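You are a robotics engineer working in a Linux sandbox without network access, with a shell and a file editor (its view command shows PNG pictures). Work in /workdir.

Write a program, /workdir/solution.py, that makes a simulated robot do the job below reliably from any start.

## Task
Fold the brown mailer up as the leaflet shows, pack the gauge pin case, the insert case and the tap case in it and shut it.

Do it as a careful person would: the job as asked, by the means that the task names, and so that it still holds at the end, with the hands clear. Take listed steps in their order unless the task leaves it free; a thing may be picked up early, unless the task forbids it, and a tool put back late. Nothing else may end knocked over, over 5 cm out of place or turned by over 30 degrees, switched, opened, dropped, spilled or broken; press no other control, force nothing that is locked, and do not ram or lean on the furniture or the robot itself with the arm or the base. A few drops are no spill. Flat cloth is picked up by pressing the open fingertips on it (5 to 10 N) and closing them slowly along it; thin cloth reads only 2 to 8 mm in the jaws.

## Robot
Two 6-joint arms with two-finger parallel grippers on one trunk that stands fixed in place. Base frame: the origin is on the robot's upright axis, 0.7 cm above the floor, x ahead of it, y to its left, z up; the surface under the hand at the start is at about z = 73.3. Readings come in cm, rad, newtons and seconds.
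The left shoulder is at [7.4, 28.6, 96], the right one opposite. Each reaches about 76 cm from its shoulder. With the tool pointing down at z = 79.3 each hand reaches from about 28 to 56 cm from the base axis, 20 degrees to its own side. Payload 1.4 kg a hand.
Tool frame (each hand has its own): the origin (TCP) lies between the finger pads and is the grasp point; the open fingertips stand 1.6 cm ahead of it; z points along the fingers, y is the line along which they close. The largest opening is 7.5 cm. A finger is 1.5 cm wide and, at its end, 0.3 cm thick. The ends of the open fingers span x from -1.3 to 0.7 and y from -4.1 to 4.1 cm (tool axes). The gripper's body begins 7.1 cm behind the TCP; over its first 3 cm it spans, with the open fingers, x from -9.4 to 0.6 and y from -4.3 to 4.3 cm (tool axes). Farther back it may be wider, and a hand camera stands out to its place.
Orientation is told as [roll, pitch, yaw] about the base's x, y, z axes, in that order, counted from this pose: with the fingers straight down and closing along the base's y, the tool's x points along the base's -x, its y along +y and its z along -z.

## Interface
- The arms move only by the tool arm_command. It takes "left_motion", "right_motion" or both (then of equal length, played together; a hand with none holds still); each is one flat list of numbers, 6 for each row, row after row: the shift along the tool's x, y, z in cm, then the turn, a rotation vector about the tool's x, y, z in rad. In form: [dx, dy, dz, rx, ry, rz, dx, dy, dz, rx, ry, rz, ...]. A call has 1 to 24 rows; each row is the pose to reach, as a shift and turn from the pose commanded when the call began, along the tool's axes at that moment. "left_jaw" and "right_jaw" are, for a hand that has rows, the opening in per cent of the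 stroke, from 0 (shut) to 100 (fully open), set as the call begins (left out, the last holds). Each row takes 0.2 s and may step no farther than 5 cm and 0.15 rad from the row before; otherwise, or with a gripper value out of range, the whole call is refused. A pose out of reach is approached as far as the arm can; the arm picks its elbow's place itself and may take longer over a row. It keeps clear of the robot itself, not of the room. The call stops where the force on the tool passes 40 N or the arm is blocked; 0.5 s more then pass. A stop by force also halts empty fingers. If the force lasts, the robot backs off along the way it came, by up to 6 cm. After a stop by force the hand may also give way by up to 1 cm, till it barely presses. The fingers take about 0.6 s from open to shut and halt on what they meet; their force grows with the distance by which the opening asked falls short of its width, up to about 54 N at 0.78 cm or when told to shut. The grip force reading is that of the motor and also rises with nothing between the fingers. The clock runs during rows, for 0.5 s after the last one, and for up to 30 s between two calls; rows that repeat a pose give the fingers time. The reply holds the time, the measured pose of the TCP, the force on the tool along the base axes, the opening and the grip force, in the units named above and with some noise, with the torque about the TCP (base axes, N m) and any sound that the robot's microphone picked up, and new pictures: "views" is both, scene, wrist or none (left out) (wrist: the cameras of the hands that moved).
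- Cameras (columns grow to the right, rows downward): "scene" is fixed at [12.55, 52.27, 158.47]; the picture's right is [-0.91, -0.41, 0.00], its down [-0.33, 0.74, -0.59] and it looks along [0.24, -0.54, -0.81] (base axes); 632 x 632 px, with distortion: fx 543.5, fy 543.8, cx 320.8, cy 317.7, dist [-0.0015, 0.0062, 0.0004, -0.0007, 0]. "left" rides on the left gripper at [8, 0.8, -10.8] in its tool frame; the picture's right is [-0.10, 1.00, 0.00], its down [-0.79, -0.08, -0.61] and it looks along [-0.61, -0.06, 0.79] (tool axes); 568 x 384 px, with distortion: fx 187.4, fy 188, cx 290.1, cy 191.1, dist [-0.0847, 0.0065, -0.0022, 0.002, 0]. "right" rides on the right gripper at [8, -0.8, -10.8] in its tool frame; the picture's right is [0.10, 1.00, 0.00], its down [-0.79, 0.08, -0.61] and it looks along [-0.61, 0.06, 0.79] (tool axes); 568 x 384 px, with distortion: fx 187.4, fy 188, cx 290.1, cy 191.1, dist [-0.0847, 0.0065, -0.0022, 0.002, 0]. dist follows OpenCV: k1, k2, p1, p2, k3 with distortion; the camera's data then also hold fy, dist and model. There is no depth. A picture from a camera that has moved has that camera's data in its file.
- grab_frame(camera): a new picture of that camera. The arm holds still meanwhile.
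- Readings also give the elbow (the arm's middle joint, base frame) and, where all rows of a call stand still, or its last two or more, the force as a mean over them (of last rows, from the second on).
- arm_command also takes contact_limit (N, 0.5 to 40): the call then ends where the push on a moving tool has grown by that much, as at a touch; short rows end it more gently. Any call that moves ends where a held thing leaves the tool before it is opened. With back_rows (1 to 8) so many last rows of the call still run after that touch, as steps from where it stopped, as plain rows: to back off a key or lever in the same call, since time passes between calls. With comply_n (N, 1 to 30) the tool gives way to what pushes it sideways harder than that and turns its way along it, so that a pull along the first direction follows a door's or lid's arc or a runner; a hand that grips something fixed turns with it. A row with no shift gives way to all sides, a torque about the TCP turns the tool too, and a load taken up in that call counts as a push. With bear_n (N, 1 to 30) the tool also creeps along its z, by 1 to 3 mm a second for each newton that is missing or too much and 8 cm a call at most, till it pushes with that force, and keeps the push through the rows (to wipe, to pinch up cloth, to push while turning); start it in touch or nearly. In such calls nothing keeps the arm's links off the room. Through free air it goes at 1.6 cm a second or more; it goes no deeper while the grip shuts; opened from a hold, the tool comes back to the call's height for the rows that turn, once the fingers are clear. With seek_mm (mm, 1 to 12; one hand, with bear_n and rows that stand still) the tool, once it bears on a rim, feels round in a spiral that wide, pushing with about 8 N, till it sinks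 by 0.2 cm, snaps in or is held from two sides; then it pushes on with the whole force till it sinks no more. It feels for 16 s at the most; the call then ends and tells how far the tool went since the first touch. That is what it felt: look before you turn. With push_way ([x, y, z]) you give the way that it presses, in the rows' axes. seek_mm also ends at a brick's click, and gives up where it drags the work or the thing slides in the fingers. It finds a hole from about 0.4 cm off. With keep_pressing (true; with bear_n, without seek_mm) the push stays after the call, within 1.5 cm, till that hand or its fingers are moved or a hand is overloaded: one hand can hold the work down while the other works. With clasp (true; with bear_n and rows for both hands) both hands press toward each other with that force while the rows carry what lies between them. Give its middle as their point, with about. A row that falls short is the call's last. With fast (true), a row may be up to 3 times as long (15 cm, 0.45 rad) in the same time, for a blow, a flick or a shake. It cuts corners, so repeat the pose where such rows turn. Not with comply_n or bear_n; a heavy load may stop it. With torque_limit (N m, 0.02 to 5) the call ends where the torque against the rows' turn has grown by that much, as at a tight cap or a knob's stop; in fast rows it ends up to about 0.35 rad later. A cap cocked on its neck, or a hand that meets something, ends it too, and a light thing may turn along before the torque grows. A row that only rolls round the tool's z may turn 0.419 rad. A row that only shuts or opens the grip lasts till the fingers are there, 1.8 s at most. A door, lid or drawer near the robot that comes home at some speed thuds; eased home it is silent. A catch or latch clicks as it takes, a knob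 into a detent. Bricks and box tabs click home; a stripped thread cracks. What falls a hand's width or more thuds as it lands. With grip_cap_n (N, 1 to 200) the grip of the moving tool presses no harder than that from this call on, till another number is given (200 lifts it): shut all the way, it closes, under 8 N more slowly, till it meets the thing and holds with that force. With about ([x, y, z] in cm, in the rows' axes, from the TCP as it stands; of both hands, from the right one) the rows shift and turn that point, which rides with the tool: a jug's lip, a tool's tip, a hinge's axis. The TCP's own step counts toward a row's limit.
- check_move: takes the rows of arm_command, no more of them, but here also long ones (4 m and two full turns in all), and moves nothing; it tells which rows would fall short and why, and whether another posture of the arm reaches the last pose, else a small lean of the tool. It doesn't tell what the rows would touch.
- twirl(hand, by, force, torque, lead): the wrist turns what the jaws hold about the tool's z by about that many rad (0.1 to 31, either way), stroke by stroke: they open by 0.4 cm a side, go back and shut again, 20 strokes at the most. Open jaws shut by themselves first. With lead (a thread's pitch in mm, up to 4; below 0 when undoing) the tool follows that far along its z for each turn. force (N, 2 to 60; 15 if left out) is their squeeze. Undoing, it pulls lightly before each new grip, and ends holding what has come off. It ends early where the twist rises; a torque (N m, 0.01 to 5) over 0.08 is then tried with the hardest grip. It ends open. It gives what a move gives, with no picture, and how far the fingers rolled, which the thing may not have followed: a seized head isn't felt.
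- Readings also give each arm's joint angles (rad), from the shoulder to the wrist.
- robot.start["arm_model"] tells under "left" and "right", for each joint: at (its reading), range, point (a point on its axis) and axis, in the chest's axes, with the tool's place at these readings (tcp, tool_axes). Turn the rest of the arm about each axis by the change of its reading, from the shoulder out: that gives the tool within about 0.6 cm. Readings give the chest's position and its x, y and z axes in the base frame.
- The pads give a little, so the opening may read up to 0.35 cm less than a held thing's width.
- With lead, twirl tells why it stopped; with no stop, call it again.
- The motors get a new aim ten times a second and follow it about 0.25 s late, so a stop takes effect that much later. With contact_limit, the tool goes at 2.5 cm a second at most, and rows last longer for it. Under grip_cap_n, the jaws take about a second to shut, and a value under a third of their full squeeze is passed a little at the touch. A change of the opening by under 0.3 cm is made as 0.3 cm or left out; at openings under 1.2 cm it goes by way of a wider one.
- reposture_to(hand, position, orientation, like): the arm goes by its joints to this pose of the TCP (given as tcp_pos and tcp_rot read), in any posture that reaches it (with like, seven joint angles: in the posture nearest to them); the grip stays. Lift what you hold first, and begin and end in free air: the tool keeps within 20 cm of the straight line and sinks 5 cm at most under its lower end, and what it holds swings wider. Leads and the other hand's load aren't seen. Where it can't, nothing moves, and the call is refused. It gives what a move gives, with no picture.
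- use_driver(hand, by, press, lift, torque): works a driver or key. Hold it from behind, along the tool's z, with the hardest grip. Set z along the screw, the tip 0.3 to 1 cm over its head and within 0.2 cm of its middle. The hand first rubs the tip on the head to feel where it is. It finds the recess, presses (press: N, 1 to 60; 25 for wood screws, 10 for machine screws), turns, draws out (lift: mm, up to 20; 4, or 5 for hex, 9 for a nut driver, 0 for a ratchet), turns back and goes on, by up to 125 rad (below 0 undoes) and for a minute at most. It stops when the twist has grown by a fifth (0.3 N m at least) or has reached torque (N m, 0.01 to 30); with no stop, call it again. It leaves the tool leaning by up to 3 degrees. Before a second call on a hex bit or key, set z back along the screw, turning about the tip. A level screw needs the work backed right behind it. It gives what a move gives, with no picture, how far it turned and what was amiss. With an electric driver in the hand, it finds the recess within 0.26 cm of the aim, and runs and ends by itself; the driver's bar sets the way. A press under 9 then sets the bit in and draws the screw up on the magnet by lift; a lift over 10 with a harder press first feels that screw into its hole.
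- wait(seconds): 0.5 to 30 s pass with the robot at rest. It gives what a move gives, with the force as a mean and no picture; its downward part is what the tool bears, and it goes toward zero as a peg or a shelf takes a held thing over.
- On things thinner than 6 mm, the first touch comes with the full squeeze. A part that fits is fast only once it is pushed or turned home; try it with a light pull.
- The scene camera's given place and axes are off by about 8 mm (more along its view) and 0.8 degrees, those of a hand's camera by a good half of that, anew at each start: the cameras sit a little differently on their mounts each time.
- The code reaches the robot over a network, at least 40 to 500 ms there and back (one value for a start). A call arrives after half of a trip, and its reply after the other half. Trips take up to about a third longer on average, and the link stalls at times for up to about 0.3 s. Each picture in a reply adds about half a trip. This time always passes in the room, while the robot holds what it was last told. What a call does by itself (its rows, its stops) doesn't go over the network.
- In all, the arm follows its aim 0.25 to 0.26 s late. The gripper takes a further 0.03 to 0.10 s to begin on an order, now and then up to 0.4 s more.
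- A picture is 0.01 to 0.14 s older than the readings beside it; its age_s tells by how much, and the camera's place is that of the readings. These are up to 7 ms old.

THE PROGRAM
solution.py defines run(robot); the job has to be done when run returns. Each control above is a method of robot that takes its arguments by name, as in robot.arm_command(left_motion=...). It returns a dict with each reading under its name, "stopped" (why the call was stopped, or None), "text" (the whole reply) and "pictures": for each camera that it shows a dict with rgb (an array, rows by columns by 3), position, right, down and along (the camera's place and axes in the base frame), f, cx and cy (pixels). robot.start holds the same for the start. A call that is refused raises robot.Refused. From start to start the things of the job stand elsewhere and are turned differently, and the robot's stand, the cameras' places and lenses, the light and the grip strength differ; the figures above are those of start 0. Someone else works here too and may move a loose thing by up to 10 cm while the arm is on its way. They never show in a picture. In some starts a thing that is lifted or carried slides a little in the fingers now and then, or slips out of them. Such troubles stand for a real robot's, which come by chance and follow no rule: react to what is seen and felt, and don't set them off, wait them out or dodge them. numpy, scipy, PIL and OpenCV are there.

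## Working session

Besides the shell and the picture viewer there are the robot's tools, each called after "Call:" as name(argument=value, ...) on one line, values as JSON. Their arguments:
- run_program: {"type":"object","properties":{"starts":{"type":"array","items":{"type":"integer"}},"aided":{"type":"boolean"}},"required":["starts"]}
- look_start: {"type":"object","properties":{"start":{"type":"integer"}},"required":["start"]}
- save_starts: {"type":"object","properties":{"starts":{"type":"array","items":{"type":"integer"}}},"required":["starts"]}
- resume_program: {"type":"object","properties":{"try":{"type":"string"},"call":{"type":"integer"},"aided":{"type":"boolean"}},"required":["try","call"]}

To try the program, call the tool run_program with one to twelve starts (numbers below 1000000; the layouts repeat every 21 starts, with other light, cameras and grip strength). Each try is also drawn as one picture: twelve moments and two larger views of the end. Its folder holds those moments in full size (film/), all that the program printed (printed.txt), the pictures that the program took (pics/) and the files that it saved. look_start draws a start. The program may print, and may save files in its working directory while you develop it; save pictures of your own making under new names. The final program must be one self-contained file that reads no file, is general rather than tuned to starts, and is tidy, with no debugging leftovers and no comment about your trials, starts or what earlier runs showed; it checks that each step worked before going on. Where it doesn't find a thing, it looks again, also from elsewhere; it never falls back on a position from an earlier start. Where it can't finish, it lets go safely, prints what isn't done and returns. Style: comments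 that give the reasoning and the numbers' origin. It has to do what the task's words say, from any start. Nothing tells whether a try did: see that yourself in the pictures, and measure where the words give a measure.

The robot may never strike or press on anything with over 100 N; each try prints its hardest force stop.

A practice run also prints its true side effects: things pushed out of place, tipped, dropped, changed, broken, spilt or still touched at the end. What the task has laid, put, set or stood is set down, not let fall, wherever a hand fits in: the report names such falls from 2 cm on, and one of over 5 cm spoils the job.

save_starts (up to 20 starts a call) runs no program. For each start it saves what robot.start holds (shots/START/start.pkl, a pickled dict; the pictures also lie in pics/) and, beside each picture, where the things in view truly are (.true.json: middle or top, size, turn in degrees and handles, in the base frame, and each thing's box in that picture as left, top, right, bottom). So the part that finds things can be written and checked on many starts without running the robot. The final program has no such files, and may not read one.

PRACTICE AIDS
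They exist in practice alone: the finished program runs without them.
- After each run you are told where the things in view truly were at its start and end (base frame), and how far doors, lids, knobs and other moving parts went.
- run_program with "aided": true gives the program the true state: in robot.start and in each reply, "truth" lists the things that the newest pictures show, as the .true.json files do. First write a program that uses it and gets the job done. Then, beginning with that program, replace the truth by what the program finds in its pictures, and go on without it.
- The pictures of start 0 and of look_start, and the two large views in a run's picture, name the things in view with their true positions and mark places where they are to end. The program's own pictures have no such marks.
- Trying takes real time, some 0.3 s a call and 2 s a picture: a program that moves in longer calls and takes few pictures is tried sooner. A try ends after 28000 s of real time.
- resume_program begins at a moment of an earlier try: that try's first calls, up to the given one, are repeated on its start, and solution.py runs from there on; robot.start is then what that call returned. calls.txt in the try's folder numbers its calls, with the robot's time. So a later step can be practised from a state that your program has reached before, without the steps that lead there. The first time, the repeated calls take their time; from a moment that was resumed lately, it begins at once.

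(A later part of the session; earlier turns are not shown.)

```bash
cd /workdir; cat src/i_lid.py; cat src/y_job.py; cat src/z_run.py
```

```text
# ------------------------------------------------------------------ the lid

TUCK = "tuck flap"
# The flap is either free or held by the front wall.
LID_STATES = [{"lid": lid, TUCK: tuck} for lid in range(-5, 91, 5) for tuck in (55, 179 - lid) if tuck < 112]


def wring(cell, side, keys):
    """Pinches card at the second key, folds it, and lets it come back by the last four."""
    follow(cell, side, keys[1:2])
    pinch(cell, side)
    follow(cell, side, keys[2:-4], 6)
    cell.wait(DWELL); hand(cell,side,'top'); snap(cell,'top',side,OTHER[side],'scene')
    follow(cell, side, keys[-4:-1], 7)
    withdraw(cell, side, 4.5, keys[-1].opening)
    expect_rest(cell, keys[-5].mailer)


def wing_keys(mailer, side, lean, top=160):
    """Pinches a wing from above and turns it against the lid. The hand presses the mailer onto the
    bench the harder the farther it turns, so that the mailer does not turn along."""
    name, s = side + " lid wing", SIDE[side]
    fingers = vec(s * sind(lean), -cosd(lean), 0)

    def key(angle, opening, back=0.0, press=0.0):
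        shape = mailer.bent({name: angle, TUCK: mailer.angles[TUCK] - np.interp(angle, (115, top), (0, 35))})
        pose = shape.pose(vec(-12.3 * s, 17.5, 0) - back * fingers, fingers, (-s, 0, 0), panel=name)
        lever = mailer.point((-np.interp(angle, (0, 90, top), (10, 6.5, 4)) * s, HALF_DEPTH, 0)) - pose.p
        return Key(Pose(pose.p, pose.R, -press * UP, np.cross(lever, -press * UP)), opening, shape)

    # The wrist cannot follow a wing that is bent back; the jaws go astride it as if it were not.
    start = max(mailer.angles[name], 0)
    bent_back = mailer.point((-12.3 * s, 17.5, 0), name) - key(start, 0).pose.p
    keys = [Key(shifted(key(start, 0, back).pose, bent_back), 3.2, mailer) for back in (4, 0)]
    keys += [key(angle, 0.3, press=np.interp(angle, (40, 90, 130), (3, 6, 12))) for angle in np.linspace(start, top, 9)[1:]]
    return keys + [key(130, 0.3), key(100, 0.3), key(94, 2.2), key(94, 2.2, 4)]


def wing_ways(side):
    return sided_ways(wing_keys, side, lean=(42,))


def fold_wing(cell, side):
    way = arrange(cell, wing_ways(side)); print('  wing',way.side,way.make.keywords)
    stand_by(cell, OTHER[side], way.make(cell.mailer))
    wring(cell, side, approach(cell, way, side + " lid wing"))
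    cell.tracker.assume({"lid": cell.mailer.angles["lid"], TUCK: -5}, 6)
    look(cell, anywhere(side + " lid wing", -20, 120), shift=2); tell(cell,f'{cell.match:.2f}')


def tuck_keys(mailer, side, slant, sway, held):
    """Pinches the flap from the side and turns it forward, while the lid sways back. It is to rest
    well short of square: only then does it press on the front wall and keep the lid shut."""
    s, lid, tuck = SIDE[side], mailer.angles["lid"], mailer.angles[TUCK]
    fingers = vec(s * cosd(slant), -sind(slant), 0)

    def key(lid, tuck, opening, back=0.0):
        shape = mailer.bent({"lid": lid, TUCK: tuck})
        tip = vec(-4.5 * s, PANELS[TUCK].crease + 2.6, 0) - back * fingers
        return Key(shape.pose(tip, fingers, (0, -1, 0), panel=TUCK), opening, shape)

    keys = [key(lid, tuck, 3.0, 5), key(lid, tuck, 3.0)]
    keys += [key(*angles, 0.3) for angles in np.linspace((lid, tuck), (-sway, 115), 6)[1:]]
    return with_hold(keys + [key(-20, 80, 0.3), key(10, 56, 0.3), key(-6, 64, 2.6), key(-6, 64, 2.6, 5)], mailer, held)


def tuck_ways():
    return [way for side in SIDE for way in sided_ways(tuck_keys, side, sway=(38, 48), slant=(48, 56), held=holds(side))]


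def fold_tuck(cell):
    way = arrange(cell, tuck_ways(), lid_ways()); print('  tuck',way.make.keywords)
    wring(cell, way.side, approach(cell, take_hold(cell, way)))
    let_go(cell, OTHER[way.side])
    cell.tracker.assume({"lid": -6}, 6)
    look(cell, anywhere(TUCK, 0, 100), shift=1.5); tell(cell,f'{cell.match:.2f}')


def lid_keys(mailer, camera, lean, tucked=113):
    """One fingertip on the flap draws the lid forward. The other lands on the lid, and the jaws bend the
    flap till its edge passes inside the front wall (104 degrees at least). That finger then shuts the lid."""
    crease, start = PANELS[TUCK].crease, (mailer.angles["lid"], mailer.angles[TUCK])

    def key(shape, tip, finger, tilt, opening, press=0.0, inward=0.0):
        """The tip is that of the front finger (-1) or of the back one (1); they point `tilt` to the back."""
        lid = shape.angles["lid"]
        push = inward * vec(0, sind(lid), -cosd(lid)) - press * vec(0, cosd(lid), sind(lid))
        fingers = cosd(lean) * vec(0, sind(tilt), -cosd(tilt)) - vec(camera * sind(lean), 0, 0)
        middle = tip - finger * opening / 2 * vec(0, cosd(tilt), sind(tilt)) - 0.5 * abs(sind(lean)) * fingers
        return Key(mailer.pose(middle, fingers, (camera, 0, 0), push), opening, shape)

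    def touches(lid, tuck):
        shape = mailer.bent({"lid": lid, TUCK: tuck})
        points = [shape.point((0, crease + along, -HALF_CARD), panel) for along, panel in ((3.5, TUCK), (-3.5, "lid"))]
        return shape, *((points - mailer.p) @ mailer.R)

    def astride(lid, tuck, press=0.0, inward=0.0, lift=0.0):
        shape, front, back = touches(lid, tuck)
        return key(shape, front + lift * UP, -1, max(lid + tuck / 2 - 90, -5), norm(back - front), press, inward)

    def on_lid(lid, tilt, opening, press=0.0):
        shape, _, back = touches(lid, 180 - lid)
        return key(shape, back, 1, tilt, opening, press)

    keys = [astride(*start, lift=3)] + [astride(*values) for values in np.linspace((*start, 0, 0), (30, 90, 2, 2), 4)]
    keys += [astride(32, 102, 2, 3)] + [astride(33, tucked, 2, 3)] * 4 + [astride(55, tucked, 2, 1), astride(75, tucked, 3)]
    keys += [on_lid(79, 25, 4.2, 4), on_lid(83, 10, 4.9, 4), on_lid(86, 0, 5.8, 5), on_lid(90, 0, 5.8, 9)]
    return keys + [keys[-1]._replace(pose=shifted(keys[-1].pose, 4 * UP))]


def lid_ways():
    return ways(lid_keys, lean=(0, 20, -20), camera=(1, -1))


def shut_lid(cell):
    way = arrange(cell, lid_ways()); print('  lid',way.side,way.make.keywords)
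    side = way.side
    stand_by(cell, OTHER[side], way.make(cell.mailer))
    keys = approach(cell, way)
    work_jaws(cell, side, keys[1:-7]); snap(cell,'squeezed',OTHER[side],'scene')
    work_jaws(cell, side, keys[-7:-1])
    cell.wait(DWELL)
    follow(cell, side, keys[-1:])
    cell.tracker.assume({"lid": 90, TUCK: 90}, 3); snap(cell,'up')
    stand_by(cell, side)
    look(cell, LID_STATES, shift=1.5); tell(cell,f'{cell.match:.2f}')


# ------------------------------------------------------------------ the job

# A step is worked at till it is seen to be done. Its doubts are those to look into after trouble.
Step = namedtuple("Step", "what done work doubts")
ATTEMPTS = 8


def folded_to(name, least):
    return lambda cell: cell.mailer.angles[name] > least


def job():
    """The steps in the leaflet's order. The cases go in before the lid's flaps bar the way."""
    def crease(name, least, work, low=-20):
        return Step("fold the " + name, folded_to(name, least), work, [anywhere(name, low, 110)])

    yield Step("find the mailer", lambda cell: cell.surveyed, survey, [])
    for name in CASES:
        yield Step("find the " + name, lambda cell, name=name: name in cell.cases, partial(seek_case, name=name), [])
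    yield Step("pry the front wall up", folded_to("front wall", PRIED), pry, [anywhere("front wall", 0, 60)])
    yield crease("front wall", 74, partial(fold_wall, wall="front", options=front_ways()), 0)
    yield crease("back wall", 74, raise_back_wall, 0)
    for side, wall in itertools.product(SIDE, ("front", "back")):
        yield crease(f"{side} {wall} ear", 68, partial(fold_ear, side=side, wall=wall))
    for side in SIDE:
        yield Step(f"lock the {side} side wall", folded_to(side + " outer wall", 80), partial(fold_side, side=side), [side_states(side)])
    for name in [*SLOTS] * 2:   # a later case may shift an earlier one
        yield Step("pack the " + name, partial(is_packed, name=name), partial(pack, name=name), [])
    for side in SIDE:
        yield crease(side + " lid wing", 86, partial(fold_wing, side=side))
    yield crease(TUCK, 48, fold_tuck)
    yield Step("shut the lid", folded_to("lid", 85), shut_lid, [LID_STATES])


def seek_case(cell, name):
    """Looks over the bench from one place after another till a case is seen."""
    for x, y, swing in ((48, 28, 10), (48, 46, -20), (66, 15, 20), (40, 0, 35), (30, 40, -45)):
        for side in sorted(SIDE, key=lambda side: -SIDE[side] * cell.cases.get(name, cell.mailer).p[1]):
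            try:
                cell.travel(side, watching(cell, side, vec(x, SIDE[side] * y, 0), swing))
            except Trouble:
                continue
            if find_case(cell, cell.views(side), name):
                tellcase(cell,name)
                return
    raise Trouble(f"the {name} is nowhere to be seen")


def find_cases(cell, views):
    for name in CASES:
        if name not in cell.inside and not find_case(cell, views, name):
            seek_case(cell, name)


def clear_hands(cell):
    """Lets go of everything, the holding hand last and only once the mailer is back on the bench."""
    for side in sorted(SIDE, key=lambda side: cell.arms[side].anchor is not None):
        arm = cell.arms[side]
        if arm.case and arm.opening > 1.1:
            put_aside(cell, side)
        arm.load, arm.case = np.zeros((0, 4)), None
        if arm.anchor:
            cell.move({side: [arm.anchor]})
        if arm.anchor or cell.clearance(side, cell.joints(side), arm.opening) < 1:
            withdraw(cell, side, 4, max(arm.opening, 2.4))
    cell.tracker.reset(cell.tracker.AT["lift"], 0, 0.002)
    for side in sorted(SIDE, key=lambda side: -SIDE[side] * cell.pose(side).p[1]):
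        stand_by(cell, side)


def carry_out(cell, step):
    """True once the step is done. After a try that seems to have failed the hands stand back,
    and everything is looked at afresh."""
    for cell.failures in range(ATTEMPTS):
        try:
            if cell.failures and cell.surveyed:
                clear_hands(cell)
                find_cases(cell, look(cell, *step.doubts, shift=3)); tell(cell,f'recovered {cell.match:.2f}')
            if not step.done(cell):
                step.work(cell); mark(cell,step.what)
            if step.done(cell):
                return True
        except Trouble as trouble:
            print(f"{step.what}: {trouble}"); print('TROUBLE',traceback.format_exc().count('\n'),[l.split(' in ')[-1] for l in traceback.format_exc().split('\n') if 'File' in l])
    return False


def run(robot):
    cell, steps = Cell(robot), list(job())
    while steps and carry_out(cell, steps[0]):
        steps.pop(0)
    undone = list(dict.fromkeys(step.what for step in steps))
    try:
        clear_hands(cell)
    except Trouble as trouble:
        undone.append(f"take the hands clear ({trouble})")
    print("Not done: " + "; ".join(undone) if undone else "The mailer is packed and shut.")
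```

```bash
cd /workdir; cat src/a_base.py src/c_motion.py
```

```text
"""Folds a flat mailer, packs three cases in it and shuts it.

Lengths are in cm, forces in N, joint angles in rad and crease angles in degrees.
"""
import itertools
import re
from collections import namedtuple
from contextlib import suppress
from functools import partial

import cv2
import numpy as np
from scipy.spatial.transform import Rotation

UP = np.array([0.0, 0.0, 1.0])
SIDE = {"left": 1, "right": -1}
OTHER = {"left": "right", "right": "left"}


class Trouble(Exception):
    """A step cannot be done as things stand."""


# ------------------------------------------------------------------ geometry

def vec(*parts):
    return np.array(parts, float)


def unit(v):
    v = np.asarray(v, float)
    return v / (np.linalg.norm(v, axis=-1, keepdims=True) + 1e-12)


def norm(v):
    return np.linalg.norm(v, axis=-1)


def dot(a, b):
    return (a * b).sum(-1)


def sind(a):
    return np.sin(np.radians(a))


def cosd(a):
    return np.cos(np.radians(a))


def wrap(a):
    return (a + np.pi) % (2 * np.pi) - np.pi


def turn(rotvec):
    return Rotation.from_rotvec(rotvec).as_matrix()


def turn_of(matrix):
    return Rotation.from_matrix(matrix).as_rotvec()


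def axes(z, x):
    """Axes with the given z, and x as near to the given one as may be."""
    z = unit(z)
    x = unit(np.asarray(x, float) - z * np.dot(x, z))
    return np.c_[x, np.cross(z, x), z]


# ------------------------------------------------------------------ the arms

# A hand's pose is that of the point midway between the fingertips, TIP ahead of the TCP.
# push and twist are the force and the torque that it is to put on the work there.
Pose = namedtuple("Pose", "p R push twist", defaults=(np.zeros(3), np.zeros(3)))
TIP = 1.6
STROKE = 7.5

# Link lengths and joint ranges, as robot.start["arm_model"] gives them.
SHOULDER = vec(6, 30, 96)
UPPER_ARM, FOREARM, WRIST_LINK, ELBOW_ZERO = 26.4, 25.225, 7.4, 1.811
WRIST = vec(-4.4, 0, -16.63 - TIP)
Q_LOW = vec(-2.58, -1.535, 0.035, -1.535, 0.035, -2.059)
Q_HIGH = vec(3.01, 2.059, 3.054, 1.535, 3.106, 2.059)

Chain = namedtuple("Chain", "p R points axes")


def chain(side, q):
    """The tip's pose, and a point on and the direction of each joint axis; q is (..., 6)."""
    s = SIDE[side]
    q1, q2, q3, q4, q5, q6 = np.moveaxis(np.asarray(q, float), -1, 0)[..., None]
    out = np.cos(q1) * vec(1, 0, 0) - s * np.sin(q1) * vec(0, 1, 0)
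    across = np.cos(q1) * vec(0, 1, 0) + s * np.sin(q1) * vec(1, 0, 0)

    def rising(a):
        return np.cos(a) * out + np.sin(a) * UP

    root = SHOULDER * [1, s, 1] + 0 * out
    shoulder = root + 2 * out
    elbow = shoulder + UPPER_ARM * rising(np.pi / 2 - q2)
    knuckle = elbow + FOREARM * rising(ELBOW_ZERO - q2 - q3)
    pitch = np.pi / 2 - q2 - q3 - q4
    wrist = knuckle + WRIST_LINK * rising(pitch)
    pivot = rising(pitch + np.pi / 2)
    z = np.sin(q5) * rising(pitch) - s * np.cos(q5) * across
    level = np.sin(q5) * across + s * np.cos(q5) * rising(pitch)
    x = -np.cos(q6) * pivot - s * np.sin(q6) * level
    y = np.cos(q6) * level - s * np.sin(q6) * pivot
    R = np.stack([x, y, z], -1)
    return Chain(wrist - R @ WRIST, R, np.stack([root, shoulder, elbow, knuckle, wrist, wrist], -2),
                 np.stack([-s * UP + 0 * out, across, across, across, s * pivot, -s * z], -2))


def joints_for(side, p, R):
    """Joint angles for tip poses, and how far (rad) they stay inside the arm's limits."""
    s = SIDE[side]
    x, y, z = np.moveaxis(R, -1, 0)
    wrist = p + R @ WRIST - SHOULDER * [1, s, 1]
    out = unit(wrist * [1, 1, 0])
    pitch = np.arctan2(dot(z, out), -z[..., 2]) - np.pi / 2
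    pivot = -np.sin(pitch)[..., None] * out + np.cos(pitch)[..., None] * UP
    far = dot(wrist, out) - 2 - WRIST_LINK * np.cos(pitch)
    high = wrist[..., 2] - WRIST_LINK * np.sin(pitch)
    span = np.hypot(far, high)
    bend = np.arccos(np.clip((span ** 2 - UPPER_ARM ** 2 - FOREARM ** 2) / (2 * UPPER_ARM * FOREARM), -1, 1))
    rise = np.arctan2(high, far) + np.arctan2(FOREARM * np.sin(bend), UPPER_ARM + FOREARM * np.cos(bend))
    q2 = np.pi / 2 - rise
    q3 = ELBOW_ZERO - np.pi / 2 + bend
    q = np.stack([-s * np.arctan2(out[..., 1], out[..., 0]), q2, q3, np.pi / 2 - pitch - q2 - q3,
                  np.arccos(np.clip(s * np.cross(z, out)[..., 2], -1, 1)),
                  np.arctan2(-s * dot(y, pivot), -dot(x, pivot))], -1)
    return q, np.minimum(np.minimum(q - Q_LOW, Q_HIGH - q).min(-1), (UPPER_ARM + FOREARM - span) / 10)


def jacobian(side, q):
    """The tip's shift (cm) and turn for one rad of each joint, 6 x 6."""
    c = chain(side, q)
    return np.r_[np.cross(c.axes, c.p - c.points).T, c.axes.T]


def beads(a, b, count, radius):
    """A row of spheres (x, y, z, r) from a to b."""
    centres = np.linspace(a, b, count, axis=-2)
    return np.concatenate([centres, np.full(centres.shape[:-1] + (1,), radius)], -1)


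# Spheres that fill the hand, in the tip's axes, sized from the robot's description and its
# pictures. A finger is a flat triangle: straight on the camera's side, with a heel opposite.
FINGER = np.vstack([beads((0.4, 0.15, -0.15), (-0.4, 0.15, -0.15), 2, 0.15),
                    beads((0.35, 0.25, -1.3), (-1.5, 0.25, -1.3), 3, 0.25),
                    beads((0.25, 0.35, -2.6), (-2.7, 0.35, -2.6), 3, 0.35),
                    beads((0, 0.65, -4.3), (-4.4, 0.65, -4.3), 4, 0.65),
                    beads((-0.5, 1.1, -7), (-8.3, 1.1, -7), 5, 1.2)])
PALM = np.vstack([beads((-0.5, y, -9.6), (-8.3, y, -9.6), 4, 1.5) for y in (-3.2, 0, 3.2)]
                 + [beads((-4.4, 0, -12.5), (-4.4, 0, -19), 3, 3.3), [(-8.3, 0, -12, 1.6)],
                    beads((0, 0, -13.9), (6, 0, -13.5), 4, 1.0), [(8.7, 0, -13.3, 2.2)]])
TIP_BEADS = 2 * np.count_nonzero(FINGER[:, 2] > -2)
FINGER_BEADS = 2 * len(FINGER)
HAND_BEADS = FINGER_BEADS + len(PALM)


def arm_beads(side, q, opening, *load):
    """Spheres that fill the fingers from the tips on, the rest of the hand and the arm, in that order."""
    c = chain(side, q)
    finger = FINGER + [0, opening / 2, 0, 0]
    local = np.vstack([np.hstack([finger, finger * [1, -1, 1, 1]]).reshape(-1, 4), PALM, *load])
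    centres = local[:, :3] @ np.swapaxes(c.R, -1, -2) + c.p[..., None, :]
    hand = np.concatenate([centres, 0 * centres[..., :1] + local[:, 3:]], -1)
    _, shoulder, elbow, knuckle, wrist, _ = np.moveaxis(c.points, -2, 0)
    motor = SIDE[side] * c.axes[..., 4, :]
    along = unit(knuckle - elbow)
    crank = elbow + 5.8 * np.cross(along, c.axes[..., 1, :]) + 1.4 * along
    return np.concatenate([hand, beads(wrist + 3.5 * motor, wrist + 7 * motor, 2, 3.5),
                           beads(knuckle, knuckle, 1, 4.4), beads(knuckle, crank, 7, 3.5),
                           beads(crank, elbow, 2, 5.2), beads(elbow, (elbow + shoulder) / 2, 4, 3.5)], -2)


# ------------------------------------------------------------------ the mailer

HALF_CARD = 0.15
HALF_DEPTH = 5.4   # from the floor's middle to the front and back creases
HALF_WIDTH = 9.8   # to the side creases
HEIGHT = 5.8
BLANK_MIDDLE = vec(0, 4.5, 0)   # centre of the least circle round the flat blank

Panel = namedtuple("Panel", "parent outward crease outline")


def blank_panels():
    """The flat blank, measured in its pictures.

    The origin is the floor's middle, y points to the lid, and left is -x. A panel hangs on its
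    parent by a crease that lies `crease` from the origin, square to `outward`.
    """
    def mirror(outline):
        return [(-x, y) for x, y in reversed(outline)]

    def flip(outline):
        return [(x, -y) for x, y in reversed(outline)]

    def whole(half):
        return half + mirror(half)

    ear = [(9.5, 5.68), (14.2, 5.68), (14.5, 6.0), (14.5, 9.5), (12.0, 10.85), (9.5, 11.08)]
    inner = [(21.98, 1.7), (22.25, 1.8), (22.25, 3.8), (21.98, 3.9), (21.98, 4.82), (16.3, 5.15)]
    wing = [(8.7, 11.5), (10.4, 12.1), (11.7, 13.2), (12.9, 14.8), (13.6, 16.3), (13.6, 19.3), (8.7, 21.1)]
    rows = {
        "floor": (None, (0, 1), 0, whole([(9.8, -5.4), (9.8, 5.4)])),
        "front wall": ("floor", (0, -1), 5.4,
                       whole([(0.55, -10.25), (0.95, -10.65), (1.1, -11.2), (9.5, -11.2), (9.5, -5.4)])),
        "back wall": ("floor", (0, 1), 5.4, whole([(9.5, 5.4), (9.5, 11.2)])),
        "lid": ("back wall", (0, 1), 11.2, whole([(8.7, 11.2), (8.7, 21.7)])),
        "tuck flap": ("lid", (0, 1), 21.7,
                      whole([(8.35, 21.7), (8.15, 25.0), (7.8, 25.95), (7.2, 26.55), (6.3, 26.9)])),
    }
    for side, s, place in (("right", 1, list), ("left", -1, mirror)):
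        rows[side + " front ear"] = ("front wall", (s, 0), 9.5, place(flip(ear)))
        rows[side + " back ear"] = ("back wall", (s, 0), 9.5, place(ear))
        rows[side + " outer wall"] = ("floor", (s, 0), 9.8,
                                      place([(9.8, -5.55), (15.6, -5.55), (15.6, 5.55), (9.8, 5.55)]))
        rows[side + " wall top"] = (side + " outer wall", (s, 0), 15.6,
                                    place([(15.6, -5.2), (16.3, -5.2), (16.3, 5.2), (15.6, 5.2)]))
        rows[side + " inner wall"] = (side + " wall top", (s, 0), 16.3, place(flip(inner) + inner))
        rows[side + " lid wing"] = ("lid", (s, 0), 8.7, place(wing))
    return {name: Panel(parent, vec(*outward, 0), crease, np.c_[outline, np.zeros(len(outline))])
            for name, (parent, outward, crease, outline) in rows.items()}


PANELS = blank_panels()
NAMES = list(PANELS)
CREASES = NAMES[1:]
# Maps of the blank at 1 mm a cell, with its origin at cell 300: each panel, and the distance to it.
PANEL_MASKS = np.array([cv2.fillPoly(np.zeros((600, 600), np.uint8), [np.int32(panel.outline[:, :2] * 10 + 300.5)], 1)
                        for panel in PANELS.values()]) > 0
PANEL_AWAY = np.array([cv2.distanceTransform(np.uint8(~mask), cv2.DIST_L2, 5) / 10 for mask in PANEL_MASKS])


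class Mailer:
    """The floor's place p and axes R, and the angle of each crease."""

    def __init__(self, p, R, angles=None):
        self.p, self.R = p, R
        self.angles = {**dict.fromkeys(CREASES, 0.0), **(angles or {})}
        self.place = vec(p[0], p[1], np.arctan2(R[1, 0] - R[0, 1], R[0, 0] + R[1, 1]))
        self.frames = {"floor": (p, R)}
        for name in CREASES:
            parent, outward, crease, _ = PANELS[name]
            origin, M = self.frames[parent]
            bend = cv2.Rodrigues(np.radians(self.angles[name]) * vec(outward[1], -outward[0], 0))[0]
            self.frames[name] = (origin + M @ (outward - bend @ outward) * crease, M @ bend)
        self.origins = np.array([self.frames[name][0] for name in NAMES])
        self.axes = np.array([self.frames[name][1] for name in NAMES])

    def bent(self, angles):
        return Mailer(self.p, self.R, {**self.angles, **angles})

    def put(self, place):
        return Mailer(vec(place[0], place[1], self.p[2]), turn(place[2] * UP), self.angles)

    def tilted(self, degrees, about, lift=0.0):
        """Turned by a rotation vector about a point, both in the floor's axes, and then lifted."""
        R = self.R @ turn(np.radians(degrees))
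        return Mailer(self.point(about) - R @ vec(*about) + lift * UP, R, self.angles)

    def point(self, local, panel="floor"):
        origin, M = self.frames[panel]
        return origin + np.asarray(local, float) @ M.T

    def spread(self, points, panels):
        """Where points of the blank are, each on the panel with the given number."""
        return self.origins[panels] + np.einsum("nij,nj->ni", self.axes[panels], points)

    def pose(self, tip, z, x, push=(0, 0, 0), twist=(0, 0, 0), panel="floor"):
        """A hand's pose, given in the axes of one panel."""
        M = self.frames[panel][1]
        return Pose(self.point(tip, panel), M @ axes(z, x), M @ vec(*push), M @ vec(*twist))

    def distance(self, points):
        """From each point to each panel."""
        local = np.einsum("...nj,njk->...nk", points[..., None, :] - self.origins, self.axes)
        x, y = np.moveaxis(np.clip(local[..., :2] * 10 + 300.5, 0, 599).astype(int), -1, 0)
        aside = PANEL_AWAY[np.arange(len(NAMES)), y, x] + np.maximum(abs(local[..., :2]).max(-1) - 30, 0)
        return np.hypot(aside, local[..., 2]) - HALF_CARD


# ------------------------------------------------------------------ moving

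# The joints are springs with friction. Each stops short of its aim by LAG (rad) and gives way
# by 1 rad for STIFFNESS (N cm), so aims are set ahead by the lag and by the load to be borne.
LAG = vec(5.5, 20, 14, 14, 13.5, 13) / 1000
STIFFNESS = vec(8000, 8000, 8000, 1200, 1000, 1000)
FINGERS_DOWN = np.diag([-1.0, 1.0, -1.0])
CHEST_LOW, CHEST_HIGH = vec(-10, -42, 84), vec(16, 42, 89.5)
ARM_GAP = 2.0   # the robot refuses to bring its arms much nearer to each other than this


def between(a, b, share):
    return Pose(a.p + (b.p - a.p) * share, a.R @ turn(turn_of(a.R.T @ b.R) * share),
                a.push + (b.push - a.push) * share, a.twist + (b.twist - a.twist) * share)


def apart(a, b):
    return norm(a.p - b.p), norm(turn_of(a.R.T @ b.R))


def shifted(pose, by):
    return Pose(pose.p + by, pose.R)


def gap_between(spheres, others):
    centres = spheres[..., :3]
    square = dot(centres, centres)[..., None] - 2 * centres @ others[:, :3].T + dot(others[:, :3], others[:, :3])
    return ((np.sqrt(abs(square)) - others[:, 3]).min(-1, initial=99) - spheres[..., 3]).min(-1)


def card_gap(spheres, mailer):
    return (mailer.distance(spheres[..., :3]).min(-1) - spheres[..., 3]).min(-1, initial=99)


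def chest_gap(spheres):
    return (norm(spheres[..., :3] - np.clip(spheres[..., :3], CHEST_LOW, CHEST_HIGH)) - spheres[..., 3]).min(-1)


class Arm:
    """What one arm reads, where it is wanted, and what it has been told for that."""

    def __init__(self, side, reply):
        self.side = side
        self.read(reply)
        self.told = self.goal = self.reading
        self.loaded = self.q.copy()
        self.heading = np.zeros(6)
        self.lead = np.array([-LAG, LAG])
        self.load = np.zeros((0, 4))   # beads of a case in the jaws, in the tip's axes
        self.case = None               # its name, and the slant of the grip
        self.anchor = None             # where the hand took hold of the mailer

    def read(self, reply):
        R = Rotation.from_euler("xyz", reply[self.side + "_tcp_rot"]).as_matrix() @ FINGERS_DOWN
        self.reading = Pose(reply[self.side + "_tcp_pos"] + TIP * R[:, 2], R)
        self.q = np.delete(reply[self.side + "_joint angles"], 2)   # the third entry is no real joint
        self.opening = reply[self.side + "_gripper_width"]
        self.force = np.array(reply[self.side + "_wrist_force"])

    def ahead(self):
        return self.lead.mean(0) + self.heading * (self.lead[1] - self.lead[0]) / 2

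    def aim_for(self, goal, offset):
        """The pose to command next so that the hand truly comes to the goal."""
        q, room = joints_for(self.side, goal.p, goal.R)
        if room < -0.03:
            raise Trouble(f"the {self.side} hand cannot reach {goal.p.round()}")
        loaded = q - offset + jacobian(self.side, q).T @ np.r_[goal.push, goal.twist] / STIFFNESS
        self.heading = np.clip(self.heading + (loaded - self.loaded) / 0.003, -1, 1)
        self.loaded, self.goal = loaded, goal
        return Pose(*chain(self.side, np.clip(loaded + self.ahead(), Q_LOW + 0.01, Q_HIGH - 0.01))[:2])

    def learn(self, in_the_open):
        """Corrects the lead by what is still missing after a move. A miss too large for friction means
        a touch; in the open it means that the robot, after a stop, counts from a pose of its own."""
        miss = self.loaded - self.q
        if abs(miss).max() < 0.03:
            self.lead += 0.8 * miss * [self.heading < -0.9, self.heading > 0.9]
            middle = np.clip(self.lead.mean(0), -0.025, 0.025)
            half = np.clip((self.lead[1] - self.lead[0]) / 2, 0.5 * LAG, 1.8 * LAG)
            self.lead = np.array([middle - half, middle + half])
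        elif in_the_open:
            self.lead = np.array([-LAG, LAG])
            self.told = Pose(*chain(self.side, self.q + self.ahead())[:2])


class Cell:
    """The robot together with what is known of its surroundings."""

    def __init__(self, robot):
        self.robot = robot
        self.arms = {side: Arm(side, robot.start) for side in SIDE}
        self.tracker = Tracker(robot.start, {side: arm.reading for side, arm in self.arms.items()})
        self.bench = self.tracker.bench
        self.obstacles = {"leaflet": np.zeros((0, 4))}
        self.cases, self.inside = {}, {}
        self.free = np.ones(PLAN.shape[:2], bool)   # where on the bench things may lie
        self.match = 0.0                            # how much of the mailer's outline the last look found
        self.surveyed = False
        self.clicks = 0
        self.failures = 0                           # of the step in hand
        self.take(robot.start)

    @property
    def mailer(self):
        return self.tracker.mailer

    def take(self, reply):
        self.reply = reply
        self.clicks += "click" in reply["text"]
        for side, arm in self.arms.items():
            arm.read(reply)

    def joints(self, side):
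        return self.arms[side].q + self.tracker.offset(side)

    def pose(self, side):
        """Where the hand truly is, as far as is known."""
        return Pose(*chain(side, self.joints(side))[:2])

    def beads(self, side):
        return arm_beads(side, self.joints(side), self.arms[side].opening)

    def views(self, *cameras):
        for side, arm in self.arms.items():
            self.tracker.moved_to(side, arm.q)
        spheres = np.vstack([self.beads(side) for side in SIDE])
        return [self.tracker.view(name, self.robot.grab_frame(camera=name)["pictures"][name], spheres)
                for name in cameras or ("left", "right", "scene")]

    def move(self, paths, speed=5.0, jaws=None, **options):
        """Takes hands along straight lines through their lists of poses, in step, at so many
        cm/s (a radian counts as 14 cm). jaws gives openings in cm. False if the robot stopped."""
        jaws = jaws or {}
        legs = max(len(path) for path in paths.values())
        aims = {side: [self.arms[side].told] for side in paths}
        for leg in range(legs):
            ends = {side: (self.arms[side].goal, path[min(leg, len(path) - 1)]) for side, path in paths.items()}
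            length = max(max(apart(a, b)[0] + 0.3 * norm(a.push - b.push), 14 * apart(a, b)[1])
                         for a, b in ends.values())
            count = int(length / (0.2 * speed)) + 1
            for share in np.arange(1, count + 1) / count:
                steps = {side: (aims[side][-1], self.arms[side].aim_for(between(a, b, share), self.tracker.offset(side)))
                         for side, (a, b) in ends.items()}
                # A row may step 5 cm and 0.15 rad at most.
                parts = int(max(max(apart(a, b)[0] / 4.5, apart(a, b)[1] / 0.135) for a, b in steps.values())) + 1
                for side, (a, b) in steps.items():
                    aims[side] += [between(a, b, k / parts) for k in range(1, parts + 1)]
        aims = {side: rows[1:] for side, rows in aims.items()}
        while any(aims.values()):
            # Rotation vectors get ambiguous near half a turn, so a call turns by 2 rad at most.
            count = min([24] + [k for side, rows in aims.items() for k, row in enumerate(rows[:24])
                                if apart(self.arms[side].told, row)[1] > 2])
            if not self.send({side: rows[:count] for side, rows in aims.items()}, jaws, options):
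                return False
            aims, jaws = {side: rows[count:] for side, rows in aims.items()}, {}
        return True

    def send(self, aims, jaws, options):
        call = {side + "_jaw": float(np.clip(100 * opening / STROKE, 0, 100)) for side, opening in jaws.items()}
        for side, rows in aims.items():
            p, R = self.arms[side].told[:2]
            call[side + "_motion"] = [float(v) for row in rows for v in np.r_[
                (row.p - TIP * row.R[:, 2] - p + TIP * R[:, 2]) @ R, turn_of(R.T @ row.R)]]
        try:
            self.take(self.robot.arm_command(**call, **options))
        except self.robot.Refused as refusal:
            raise Trouble(f"a move was refused: {refusal}") from refusal
        # A row that falls short ends the call, and the robot counts on from as far as it got.
        short = re.search(r"(\w+) hand out of reach.*?row (\d+)(?:.*?short by ([\d.]+) cm)?", self.reply["text"])
        for side, rows in aims.items():
            arm = self.arms[side]
            before, arm.told = [arm.told, *rows[:short and int(short[2])]][-2:]
            if short and short[1] == side:
                missing = float(short[3] or 99) + 0.01
                arm.told = between(arm.told, before, missing / max(apart(arm.told, before)[0], missing))
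            if self.reply["stopped"]:
                arm.told = arm.reading
            if short or self.reply["stopped"]:
                arm.goal, arm.loaded = self.pose(side), arm.q
        return not (short or self.reply["stopped"])

    def grip(self, side, opening, **options):
        """Sets the jaws and gives them a second."""
        self.move({side: [self.arms[side].goal] * 4}, jaws={side: opening}, **options)
        return self.arms[side].opening

    def wait(self, seconds):
        self.take(self.robot.wait(seconds=seconds))

    def settle(self, *sides, within=0.12):
        """Works off what friction has left of a move through free air."""
        for attempt in range(4):
            off = [side for side in sides if apart(self.pose(side), self.arms[side].goal)[0] > within]
            for side in off:
                arm = self.arms[side]
                arm.learn(self.clearance(side, self.joints(side), arm.opening) > 2)
                wanted = joints_for(side, *arm.goal[:2])[0] - self.tracker.offset(side)
                arm.heading = np.where(abs(wanted - arm.q) > 0.002, np.sign(wanted - arm.q), arm.heading)
                arm.loaded = wanted
            if not off:
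                return
            self.move({side: [self.arms[side].goal] * 2 for side in off})

    def clearance(self, side, q, opening):
        """The least gap between an arm at the postures q and all else."""
        spheres = arm_beads(side, q, opening, self.arms[side].load)
        others = np.vstack([self.beads(OTHER[side]) + [0, 0, 0, ARM_GAP - 1.5], *self.obstacles.values()])
        return np.min([chest_gap(spheres), gap_between(spheres, others), self.work_gap(spheres, self.mailer)], 0)

    def bench_gap(self, spheres):
        return (spheres[..., 2] - spheres[..., 3]).min(-1) - self.bench.z

    def work_gap(self, spheres, mailer):
        return np.minimum(self.bench_gap(spheres), card_gap(spheres, mailer))

    def route(self, side, start, end, opening, berth=2.5):
        """Postures from start to end that keep a berth from everything, except next to the two ends."""
        tight = self.clearance(side, np.array([start, end]), opening)

        def line(a, b, step=0.035):
            return np.linspace(a, b, int(norm((a - b) * [1, 1, 1, 0.6, 0.5, 0.3]) / step) + 2)

        def free(a, b):
            for q in (line(a, b, 0.15), line(a, b)):
                need = np.minimum(tight[0] + 2 * berth * norm(q - start), tight[1] + 2 * berth * norm(q - end)) - 0.4
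                if (self.clearance(side, q, opening) < np.minimum(need, berth)).any():
                    return False
            return True

        # Two trees of free straight lines grow from the ends till one line joins them. A branch
        # either swings the joints or just shifts the hand, which is the way out of a narrow spot.
        rng = np.random.default_rng(0)
        trees, way = ([[start]], [[end]]), [start, end] if free(start, end) else None
        for attempt in range(500):
            if way:
                break
            own, other = trees[attempt % 2], trees[1 - attempt % 2]
            branch = own[rng.integers(len(own))]
            toward = (PARKED, (start + end) / 2)[rng.integers(2)]
            q = branch[-1] + (toward - branch[-1]) * rng.random() + rng.normal(0, rng.uniform(0.05, 0.45), 6)
            if rng.random() < 0.4:
                p, R = chain(side, branch[-1])[:2]
                q = joints_for(side, p + rng.normal(0, 3, 3), R)[0]
            q = np.clip(q, Q_LOW + 0.08, Q_HIGH - 0.08)
            if free(branch[-1], q):
                own.append(branch + [q])
                partner = min(other, key=lambda known: norm(known[-1] - q))
                if free(q, partner[-1]):
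                    way = (own[-1] + partner[::-1])[::1 - 2 * (attempt % 2)]
        if not way and berth > 1:
            return self.route(side, start, end, opening, berth - 0.8)
        if not way:
            raise Trouble(f"no free way for the {side} hand")
        k = 1
        while k < len(way) - 1:
            if free(way[k - 1], way[k + 1]):
                del way[k]
            else:
                k += 1
        return np.concatenate([line(a, b, 0.06)[1:] for a, b in zip(way, way[1:])])

    def doorstep(self, side, pose, opening):
        """A pose with more room round it than a tight one has, a straight step away."""
        ways = unit([-pose.R[:, 2], *(way for way in itertools.product((-1, 0, 1), (-1, 0, 1), (0, 1)) if any(way))])
        q, room = joints_for(side, pose.p + ways[:, None] * np.linspace(0, 3.5, 6)[:, None], pose.R)
        gaps = np.where(room > 0, self.clearance(side, q, opening), -9)
        best = np.argmax(gaps.mean(1) + 3 * gaps[:, 1:].min(1))
        return shifted(pose, 3.5 * ways[best]) if gaps[best, 0] < min(3, gaps[best, -1] - 0.5) else pose

    def travel(self, side, goal, opening=None):
        """Takes a hand through free air to a pose, around whatever is in the way."""
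        arm, here = self.arms[side], self.pose(side)
        q, room = joints_for(side, goal.p, goal.R)
        if room < 0:
            raise Trouble(f"the {side} hand cannot reach {goal.p.round()}")
        width = max(arm.opening, opening or 0)
        first, last = self.doorstep(side, here, arm.opening), self.doorstep(side, goal, width)
        start, end = (np.clip(joints_for(side, pose.p, pose.R)[0], Q_LOW, Q_HIGH) for pose in (first, last))
        way = chain(side, self.route(side, start, end, width))
        self.tracker.moved_to(side, q - self.tracker.offset(side))
        legs = [([first], 8, {})] * (first is not here)
        legs += [([Pose(p, R) for p, R in zip(way.p, way.R)], 22, {} if opening is None else {side: opening})]
        for path, speed, jaws in legs + [([goal], 8, {})] * (last is not goal):
            if not self.move({side: path}, speed, jaws):
                raise Trouble(f"the {side} hand was stopped on its way")
        self.settle(side, within=0.8)


# A posture high up on the arm's own side, from which its camera overlooks the middle of the bench.
PARKED = joints_for("left", vec(37, 17, 97), axes((0.3, -0.45, -1), (-0.6, 1, 0)))[0]
```

```bash
cd /workdir; cat src/e_plan.py
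```

```text
# ------------------------------------------------------------------ planning

# A stroke of work is a list of keys: a hand's pose and opening, the mailer's shape by then, and
# the other hand's pose while it holds the mailer. A way to do a stroke names the working hand,
# and makes the keys for a given mailer.
Key = namedtuple("Key", "pose opening mailer hold", defaults=(None,))
Way = namedtuple("Way", "side make")

PLACES = np.array(list(itertools.product(np.arange(30, 55, 2.0), np.arange(-24, 25, 4.0),
                                         np.radians(np.arange(-210, 31, 10)))))


def ways(make, sides=SIDE, **choices):
    return [Way(side, partial(make, **dict(zip(choices, values))))
            for values in itertools.product(*choices.values()) for side in sides]


def sided_ways(make, side, **choices):
    return ways(partial(make, side=side), [side], **choices)


def stacked(keys):
    return np.array([key.pose.p for key in keys]), np.array([key.pose.R for key in keys])


def ease(cell, side, p, R):
    """How freely an arm passes through poses (..., K): its least room at the joints' limits
    (0.1 rad counts 1) and at the chest (1 is 2 cm). A low fingertip must be over the bench."""
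    q, room = joints_for(side, p, R)
    over_bench = np.where(p[..., 2] < cell.bench.z + 0.6, cell.bench.inward(p) - 4, 9)
    result = np.minimum(10 * room, over_bench).min(-1) - 9.0 * (abs(np.diff(q[..., 5])) > 2).any(-1)
    result, some = np.array(result), result > 0
    result[some] = np.minimum(result[some], chest_gap(arm_beads(side, q[some], 0)).min(-1) - 1)
    return result


def swept(side, keys):
    """The arm's beads at each key."""
    postures = joints_for(side, *stacked(keys))[0] if keys else []
    return [arm_beads(side, q, key.opening) for q, key in zip(postures, keys)]


def margin(cell, side, keys, first=FINGER_BEADS):
    """A stroke's least room to spare, from the bead `first` on. 1 is just enough, 3 plenty."""
    result = min(ease(cell, side, *stacked(keys)), 3)
    if result > 0:
        for spheres, key in zip(swept(side, keys), keys):
            # The beads stand out a little beyond the hand, and card may be brushed.
            result = min(result, 0.5 + 2 * cell.bench_gap(spheres[first:]), 1.7 + 2 * card_gap(spheres[first:], key.mailer),
                         gap_between(spheres, cell.obstacles["leaflet"]) - 1)
    return result


def holding(keys):
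    """The same stroke as the holding hand sees it."""
    return [Key(key.hold, 0.3, key.mailer) for key in keys if key.hold]


def working(keys):
    return [key for key in keys if key.pose]


def joint_margin(cell, side, keys):
    """The margin of both hands, between them, and between the mailer and the leaflet."""
    result, both = margin(cell, side, working(keys)), [key for key in working(keys) if key.hold]
    if both and result > 0:
        gaps = map(gap_between, swept(side, both), swept(OTHER[side], holding(both)))
        result = min(result, margin(cell, OTHER[side], holding(keys)), min(gaps) - ARM_GAP - 0.5)
    if result > 0:
        gaps = [card_gap(cell.obstacles["leaflet"], key.mailer) for key in keys]
        result = min(result, 1.5 + min(gaps) - min(gaps[0], 0.5))
    return result


def ranked(cell, options, mailer):
    """(margin, way) for the ways that will do, the best first."""
    rated = [(joint_margin(cell, way.side, way.make(mailer)), way) for way in options]
    return sorted((pair for pair in rated if pair[0] >= 1), key=lambda pair: -min(pair[0], 2.5))


def will_do(cell, options, mailer):
    return any(joint_margin(cell, way.side, way.make(mailer)) > 1.3 for way in options)


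def carried_to(mailer, places, points):
    """Where points that ride with the mailer come to lie for each of its places."""
    spin = turn((places[:, 2:] - mailer.place[2]) * UP)
    return (points - mailer.p * [1, 1, 0]) @ spin.transpose(0, 2, 1) + places[:, None] * [1, 1, 0], spin


def ease_at(cell, side, keys, places):
    if not keys:
        return 9
    p, R = stacked(keys)
    p, spin = carried_to(cell.mailer, places, p)
    return ease(cell, side, p, spin[:, None] @ R)


def outline_beads(mailer, places):
    points = carried_to(mailer, places, mailer.spread(EDGE_POINT[::6], EDGE_PANEL[::6]))[0]
    return np.concatenate([points, 0.5 + 0 * points[..., :1]], -1)


def standing_room(cell, mailer, places):
    """How well the mailer stays on the bench and off the leaflet at each place; 1 is enough."""
    room = cell.bench.inward(carried_to(mailer, places, mailer.point([BLANK_MIDDLE / 2]))[0][:, 0]) - 7.5
    if mailer.angles["back wall"] > 70:
        corners = carried_to(mailer, places, mailer.point(PANELS["floor"].outline))[0]
        room = cell.bench.inward(corners).min(-1) - 1.5
    return np.minimum(room, [gap_between(spheres, cell.obstacles["leaflet"][::6]) + 0.3
                             for spheres in outline_beads(mailer, places)])


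def arrange(cell, *strokes):
    """The best way to do the first stroke, with no case in its path. If there is none, the mailer
    is moved, to a place that suits the other strokes as well if that can be."""
    for attempt in range(16):
        mailer = cell.mailer
        here = ranked(cell, strokes[0], mailer)
        if here:
            way = here[cell.failures // 2 % len(here)][1]   # each way gets two tries
            side, keys = way.side, way.make(mailer)
            hands = [*swept(side, working(keys)), *swept(OTHER[side], holding(keys))]
            if make_room(cell, hands, [key.mailer for key in keys]):
                continue
            return way
        room = np.minimum(standing_room(cell, mailer, PLACES) + 1, 3)
        for options in strokes:
            some, best = room > 1, 0
            for way in options:
                keys = way.make(mailer)
                best = np.maximum(best, np.minimum(ease_at(cell, way.side, working(keys), PLACES[some]),
                                                   ease_at(cell, OTHER[way.side], holding(keys), PLACES[some])))
            room[some] = np.minimum(room[some], best)
        cost = norm((PLACES - mailer.place)[:, :2]) / 12 + abs(wrap(PLACES[:, 2] - mailer.place[2])) - 1.5 * room
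        order = [k for k in np.argsort(cost) if room[k] > 1.2]
        goal = next((PLACES[k] for k in order[:30] + order[30::5]
                     if all(will_do(cell, options, mailer.put(PLACES[k])) for options in strokes)), None)
        if goal is not None:
            (carry if mailer.angles["front wall"] > 70 else drag)(cell, goal)
        elif len(strokes) > 1:
            strokes = strokes[:-1]
        else:
            break
    raise Trouble("the mailer cannot be brought within reach")


def watching(cell, side, target, swing):
    """A pose high up, with the arm swung so many degrees inward, whose camera faces the target."""
    out = vec(cosd(swing), -SIDE[side] * sind(swing), 0)
    tip = SHOULDER * [1, SIDE[side], 0] + 32 * out + (cell.bench.z + 23) * UP
    sight = unit((target - tip) * [1, 1, 0])
    return Pose(tip, axes(0.25 * out + 0.25 * sight - UP, -sight - 0.7 * out))


def stand_by(cell, side, keys=(), target=None):
    """Takes an idle hand out of the way of the other hand's keys, to where it can watch."""
    others = np.vstack([cell.beads(OTHER[side]), *swept(OTHER[side], keys)])
    for swing in range(20, -70, -15):
        pose = watching(cell, side, cell.mailer.p if target is None else target, swing)
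        spheres = swept(side, [Key(pose, STROKE, None)])[0]
        if min([gap_between(spheres, others) - ARM_GAP - 2, cell.work_gap(spheres, cell.mailer)]
               + [cell.work_gap(spheres, key.mailer) for key in keys]) > 3:
            break
    if apart(pose, cell.pose(side))[0] > 2:
        cell.travel(side, pose)


def approach(cell, way, flap=None):
    """Brings a hand to its first key, and corrects it by what the cameras see from there, where they
    also tell a flap's angle best. Returns the keys for the mailer as it now lies."""
    before, keys = cell.mailer, way.make(cell.mailer)
    cell.travel(way.side, keys[0].pose, None if len(cell.arms[way.side].load) else keys[0].opening)
    look(cell, *[anywhere(flap, before.angles[flap] - 27, before.angles[flap] + 18)] if flap else [])
    if flap:
        keys = way.make(before.bent({flap: cell.mailer.angles[flap]}))
    fresh = way.make(cell.mailer)
    if apart(fresh[0].pose, keys[0].pose)[0] > 1.5:
        raise Trouble("the mailer is not where it was")
    cell.move({way.side: [fresh[0].pose]})
    cell.settle(way.side)
    return fresh


def follow(cell, side, keys, speed=4.0, **options):
    if not cell.move({side: [key.pose for key in keys]}, speed, **options):
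        raise Trouble(f"the {side} hand was stopped")


def withdraw(cell, side, far=3.0, opening=None):
    """Takes the load off a hand and draws it back along its fingers."""
    goal = cell.arms[side].goal
    if opening is not None:
        cell.move({side: [shifted(goal, 0)]}, 8)
        cell.grip(side, opening)
        cell.arms[side].anchor = None
    cell.move({side: [shifted(goal, 0), shifted(goal, -far * goal.R[:, 2])]}, 8)


def let_go(cell, side):
    withdraw(cell, side, 4, 2.6)


# Where the jaws pinch a long wall or its ear: how far along, and how steeply the fingers come in.
Grasp = namedtuple("Grasp", "panel along slant camera")


def grasp_pose(mailer, grasp, back=0.0, press=0.0, balance=0.0):
    """The hand on a wall. It presses the floor onto the bench `balance` in from that wall's crease."""
    s = 1 if "back" in grasp.panel else -1
    fingers = vec(-grasp.camera * cosd(grasp.slant), -s * sind(grasp.slant), 0)
    pose = mailer.pose(vec(grasp.along, s * (HALF_DEPTH + 3.4), 0) - back * fingers, fingers, (grasp.camera, 0, 0),
                       panel=grasp.panel)
    answer = mailer.point((np.clip(grasp.along, -9, 9), s * (HALF_DEPTH - balance), 0))
    return Pose(pose.p, pose.R, -press * UP, np.cross(answer - pose.p, -press * UP))


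def pinch(cell, side):
    if cell.grip(side, 0, grip_cap_n=200) < 0.12:   # card reads 0.26
        let_go(cell, side)
        raise Trouble(f"the {side} hand has missed the card")


def riding(pose, panel, before, after):
    """A pose that keeps its place on a panel while the mailer changes."""
    origin, M = before.frames[panel]
    return after.pose((pose.p - origin) @ M, pose.R[:, 2] @ M, pose.R[:, 0] @ M, panel=panel)


def squared(mailer):
    return mailer.bent({"front wall": 90})


def hold_keys(mailer, grasp):
    """The first keys of a two-handed stroke: the holder comes down on the front wall and sets it upright."""
    return [Key(None, 0, shape, grasp_pose(shape, grasp, back))
            for shape, back in ((mailer, 4), (mailer, 0), (squared(mailer), 0))]


def take_hold(cell, way):
    """The other hand pinches the front wall. Returns the way that is left for the working hand."""
    holder = OTHER[way.side]
    stand_by(cell, way.side, holding(way.make(cell.mailer)))
    keys = approach(cell, Way(holder, lambda mailer: [key._replace(opening=2.6) for key in holding(way.make(mailer))]))
    follow(cell, holder, keys[1:2])
    pinch(cell, holder)
    cell.arms[holder].anchor = keys[2].pose
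    follow(cell, holder, keys[2:3])
    cell.settle(holder, within=0.2)
    cell.tracker.assume({"front wall": 90}, 1.5)
    look(cell, shift=1.5)
    return Way(way.side, lambda mailer: working(way.make(mailer)))


# ------------------------------------------------------------------ moving the mailer

DRAG_PRESS = 8.0        # clearly more than the joints' friction
BENCH_FRICTION = 0.5
DRAG_SPOTS = [vec(x, y, HALF_CARD) for x, y in ((-19, 0), (19, 0), (-12.5, 0), (12.5, 0), (0, 0), (-6, -8), (6, -8),
                                                (-6, 8), (6, 8), (-6, 17), (6, 17), (0, 24))]


def upright(side, tip, push=(0, 0, 0)):
    """The hand pointing down with its camera toward its shoulder; far out it leans to reach."""
    out = (tip - SHOULDER * [1, SIDE[side], 1]) * [1, 1, 0]
    lean = np.clip((norm(out) - 36) * 1.5, 0, 50)
    return Pose(tip, axes(sind(lean) * unit(out) - cosd(lean) * UP, -out), vec(*push))


def drag_keys(side, mailer, places, spot):
    tips = carried_to(mailer, places, mailer.point([spot]))[0][:, 0]
    pushes = DRAG_PRESS * (BENCH_FRICTION * unit(np.gradient(tips, axis=0)) - UP)
    poses = [upright(side, tips[0] + 2 * UP), upright(side, tips[0]), upright(side, tips[0], -DRAG_PRESS * UP)]
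    poses += [upright(side, tip, push) for tip, push in zip(tips, pushes)]
    poses += [upright(side, tips[-1], -DRAG_PRESS * UP), upright(side, tips[-1]), upright(side, tips[-1] + 3 * UP)]
    return [Key(pose, 0, mailer.put(place)) for pose, place in zip(poses, [places[0]] * 3 + [*places] + [places[-1]] * 3)]


def legs_toward(cell, goal):
    """Rows of places that lead toward a goal and keep the mailer on the bench, the longest first."""
    mailer = cell.mailer
    start, end = mailer.point(BLANK_MIDDLE), mailer.put(goal).point(BLANK_MIDDLE)
    swing = wrap(goal[2] - mailer.place[2])
    least = min(standing_room(cell, mailer, mailer.place[None])[0] - 0.3, 0)
    detours = sorted(itertools.product((-8, -4, 0, 4, 8), (-12, -6, 0, 6, 12), [0]), key=norm)
    for limit, detour in [(2.4, detours[0]), *itertools.product((1.3, 0.9, 0.5, 0.0), detours)]:
        shares = np.linspace(0, 1, 6)[:, None]
        yaws = mailer.place[2] + np.clip(swing, -limit, limit) * shares
        places = start + (end + detour - start) * shares - turn(yaws * UP) @ BLANK_MIDDLE
        places[:, 2:] = yaws
        if standing_room(cell, mailer, places).min() >= least and norm((places[-1] - places[0]) * [1, 1, 15]) > 0.5:
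            yield places


def plan_drag(cell, goal):
    """The longest drag toward a place that two fingertips can make: its places, and both hands' keys."""
    mailer = cell.mailer
    spots = [spot for spot in DRAG_SPOTS if mailer.distance(mailer.point(spot)).min() < 0.1]
    for places in legs_toward(cell, goal):
        strokes = {side: [drag_keys(side, mailer, places, spot) for spot in spots] for side in SIDE}
        strokes = [[(keys, swept(side, keys)) for keys in strokes[side] if margin(cell, side, keys, TIP_BEADS) > 1]
                   for side in SIDE]
        pairs = [(norm(left[1].pose.p - right[1].pose.p), left, right)
                 for (left, own), (right, other) in itertools.product(*strokes)
                 if min(map(gap_between, own, other)) > ARM_GAP + 2]
        span, left, right = max(pairs, key=lambda pair: pair[0], default=(0, 0, 0))
        if span > 17:   # wide enough to turn the blank with little force
            return places, {"left": left, "right": right}
    raise Trouble("the blank cannot be dragged from where it lies")


def drag(cell, goal):
    places, strokes = plan_drag(cell, goal)
    if make_room(cell, [], [*map(cell.mailer.put, places)]):
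        return
    print('  drag',cell.mailer.place*[1,1,57.3],places[-1]*[1,1,57.3],'goal',goal*[1,1,57.3])
    for side in sorted(SIDE, key=lambda side: -gap_between(swept(side, strokes[side])[0], cell.beads(OTHER[side]))):
        cell.travel(side, strokes[side][0].pose, 0)
    look(cell)
    if norm((cell.mailer.place - places[0]) * [1, 1, 0]) + 20 * abs(wrap(cell.mailer.place - places[0])[2]) < 1.5:
        cell.move({side: [key.pose for key in keys] for side, keys in strokes.items()}, 7)
        cell.tracker.expect(cell.mailer.put(places[-1]), 2)
        look(cell, shift=4)
        tell(cell,f'dragged {cell.match:.2f}')


def carry_keys(mailer, places, along, slant, camera):
    grasp = Grasp("front wall", along, slant, camera)
    shapes = [mailer, mailer, *map(mailer.put, places[1:]), mailer.put(places[-1])]
    return [Key(grasp_pose(shape, grasp, back), 2.6, shape) for shape, back in zip(shapes, [4] + [0] * len(places) + [4])]


def carry(cell, goal):
    """Once the front wall stands, one hand slides the mailer by it."""
    for places in legs_toward(cell, goal):
        options = ways(partial(carry_keys, places=places), slant=(75, 60, 90), along=(-4, 4), camera=(-1, 1))
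        for _, way in ranked(cell, options, cell.mailer)[:1]:
            if make_room(cell, swept(way.side, way.make(cell.mailer)), [*map(cell.mailer.put, places)]):
                return
            print('  carry',way.side,{k:v for k,v in way.make.keywords.items() if k!='places'},places[-1]*[1,1,57.3],'goal',goal*[1,1,57.3])
            stand_by(cell, OTHER[way.side], way.make(cell.mailer))
            keys = approach(cell, way)
            follow(cell, way.side, keys[1:2])
            pinch(cell, way.side)
            follow(cell, way.side, keys[2:-1], 8); hand(cell,way.side,'carried')
            let_go(cell, way.side)
            cell.tracker.expect(keys[-1].mailer, 2)
            look(cell, shift=3)
            tell(cell,f'carried {cell.match:.2f}')
            return
    raise Trouble("the mailer cannot be carried from where it stands")
```

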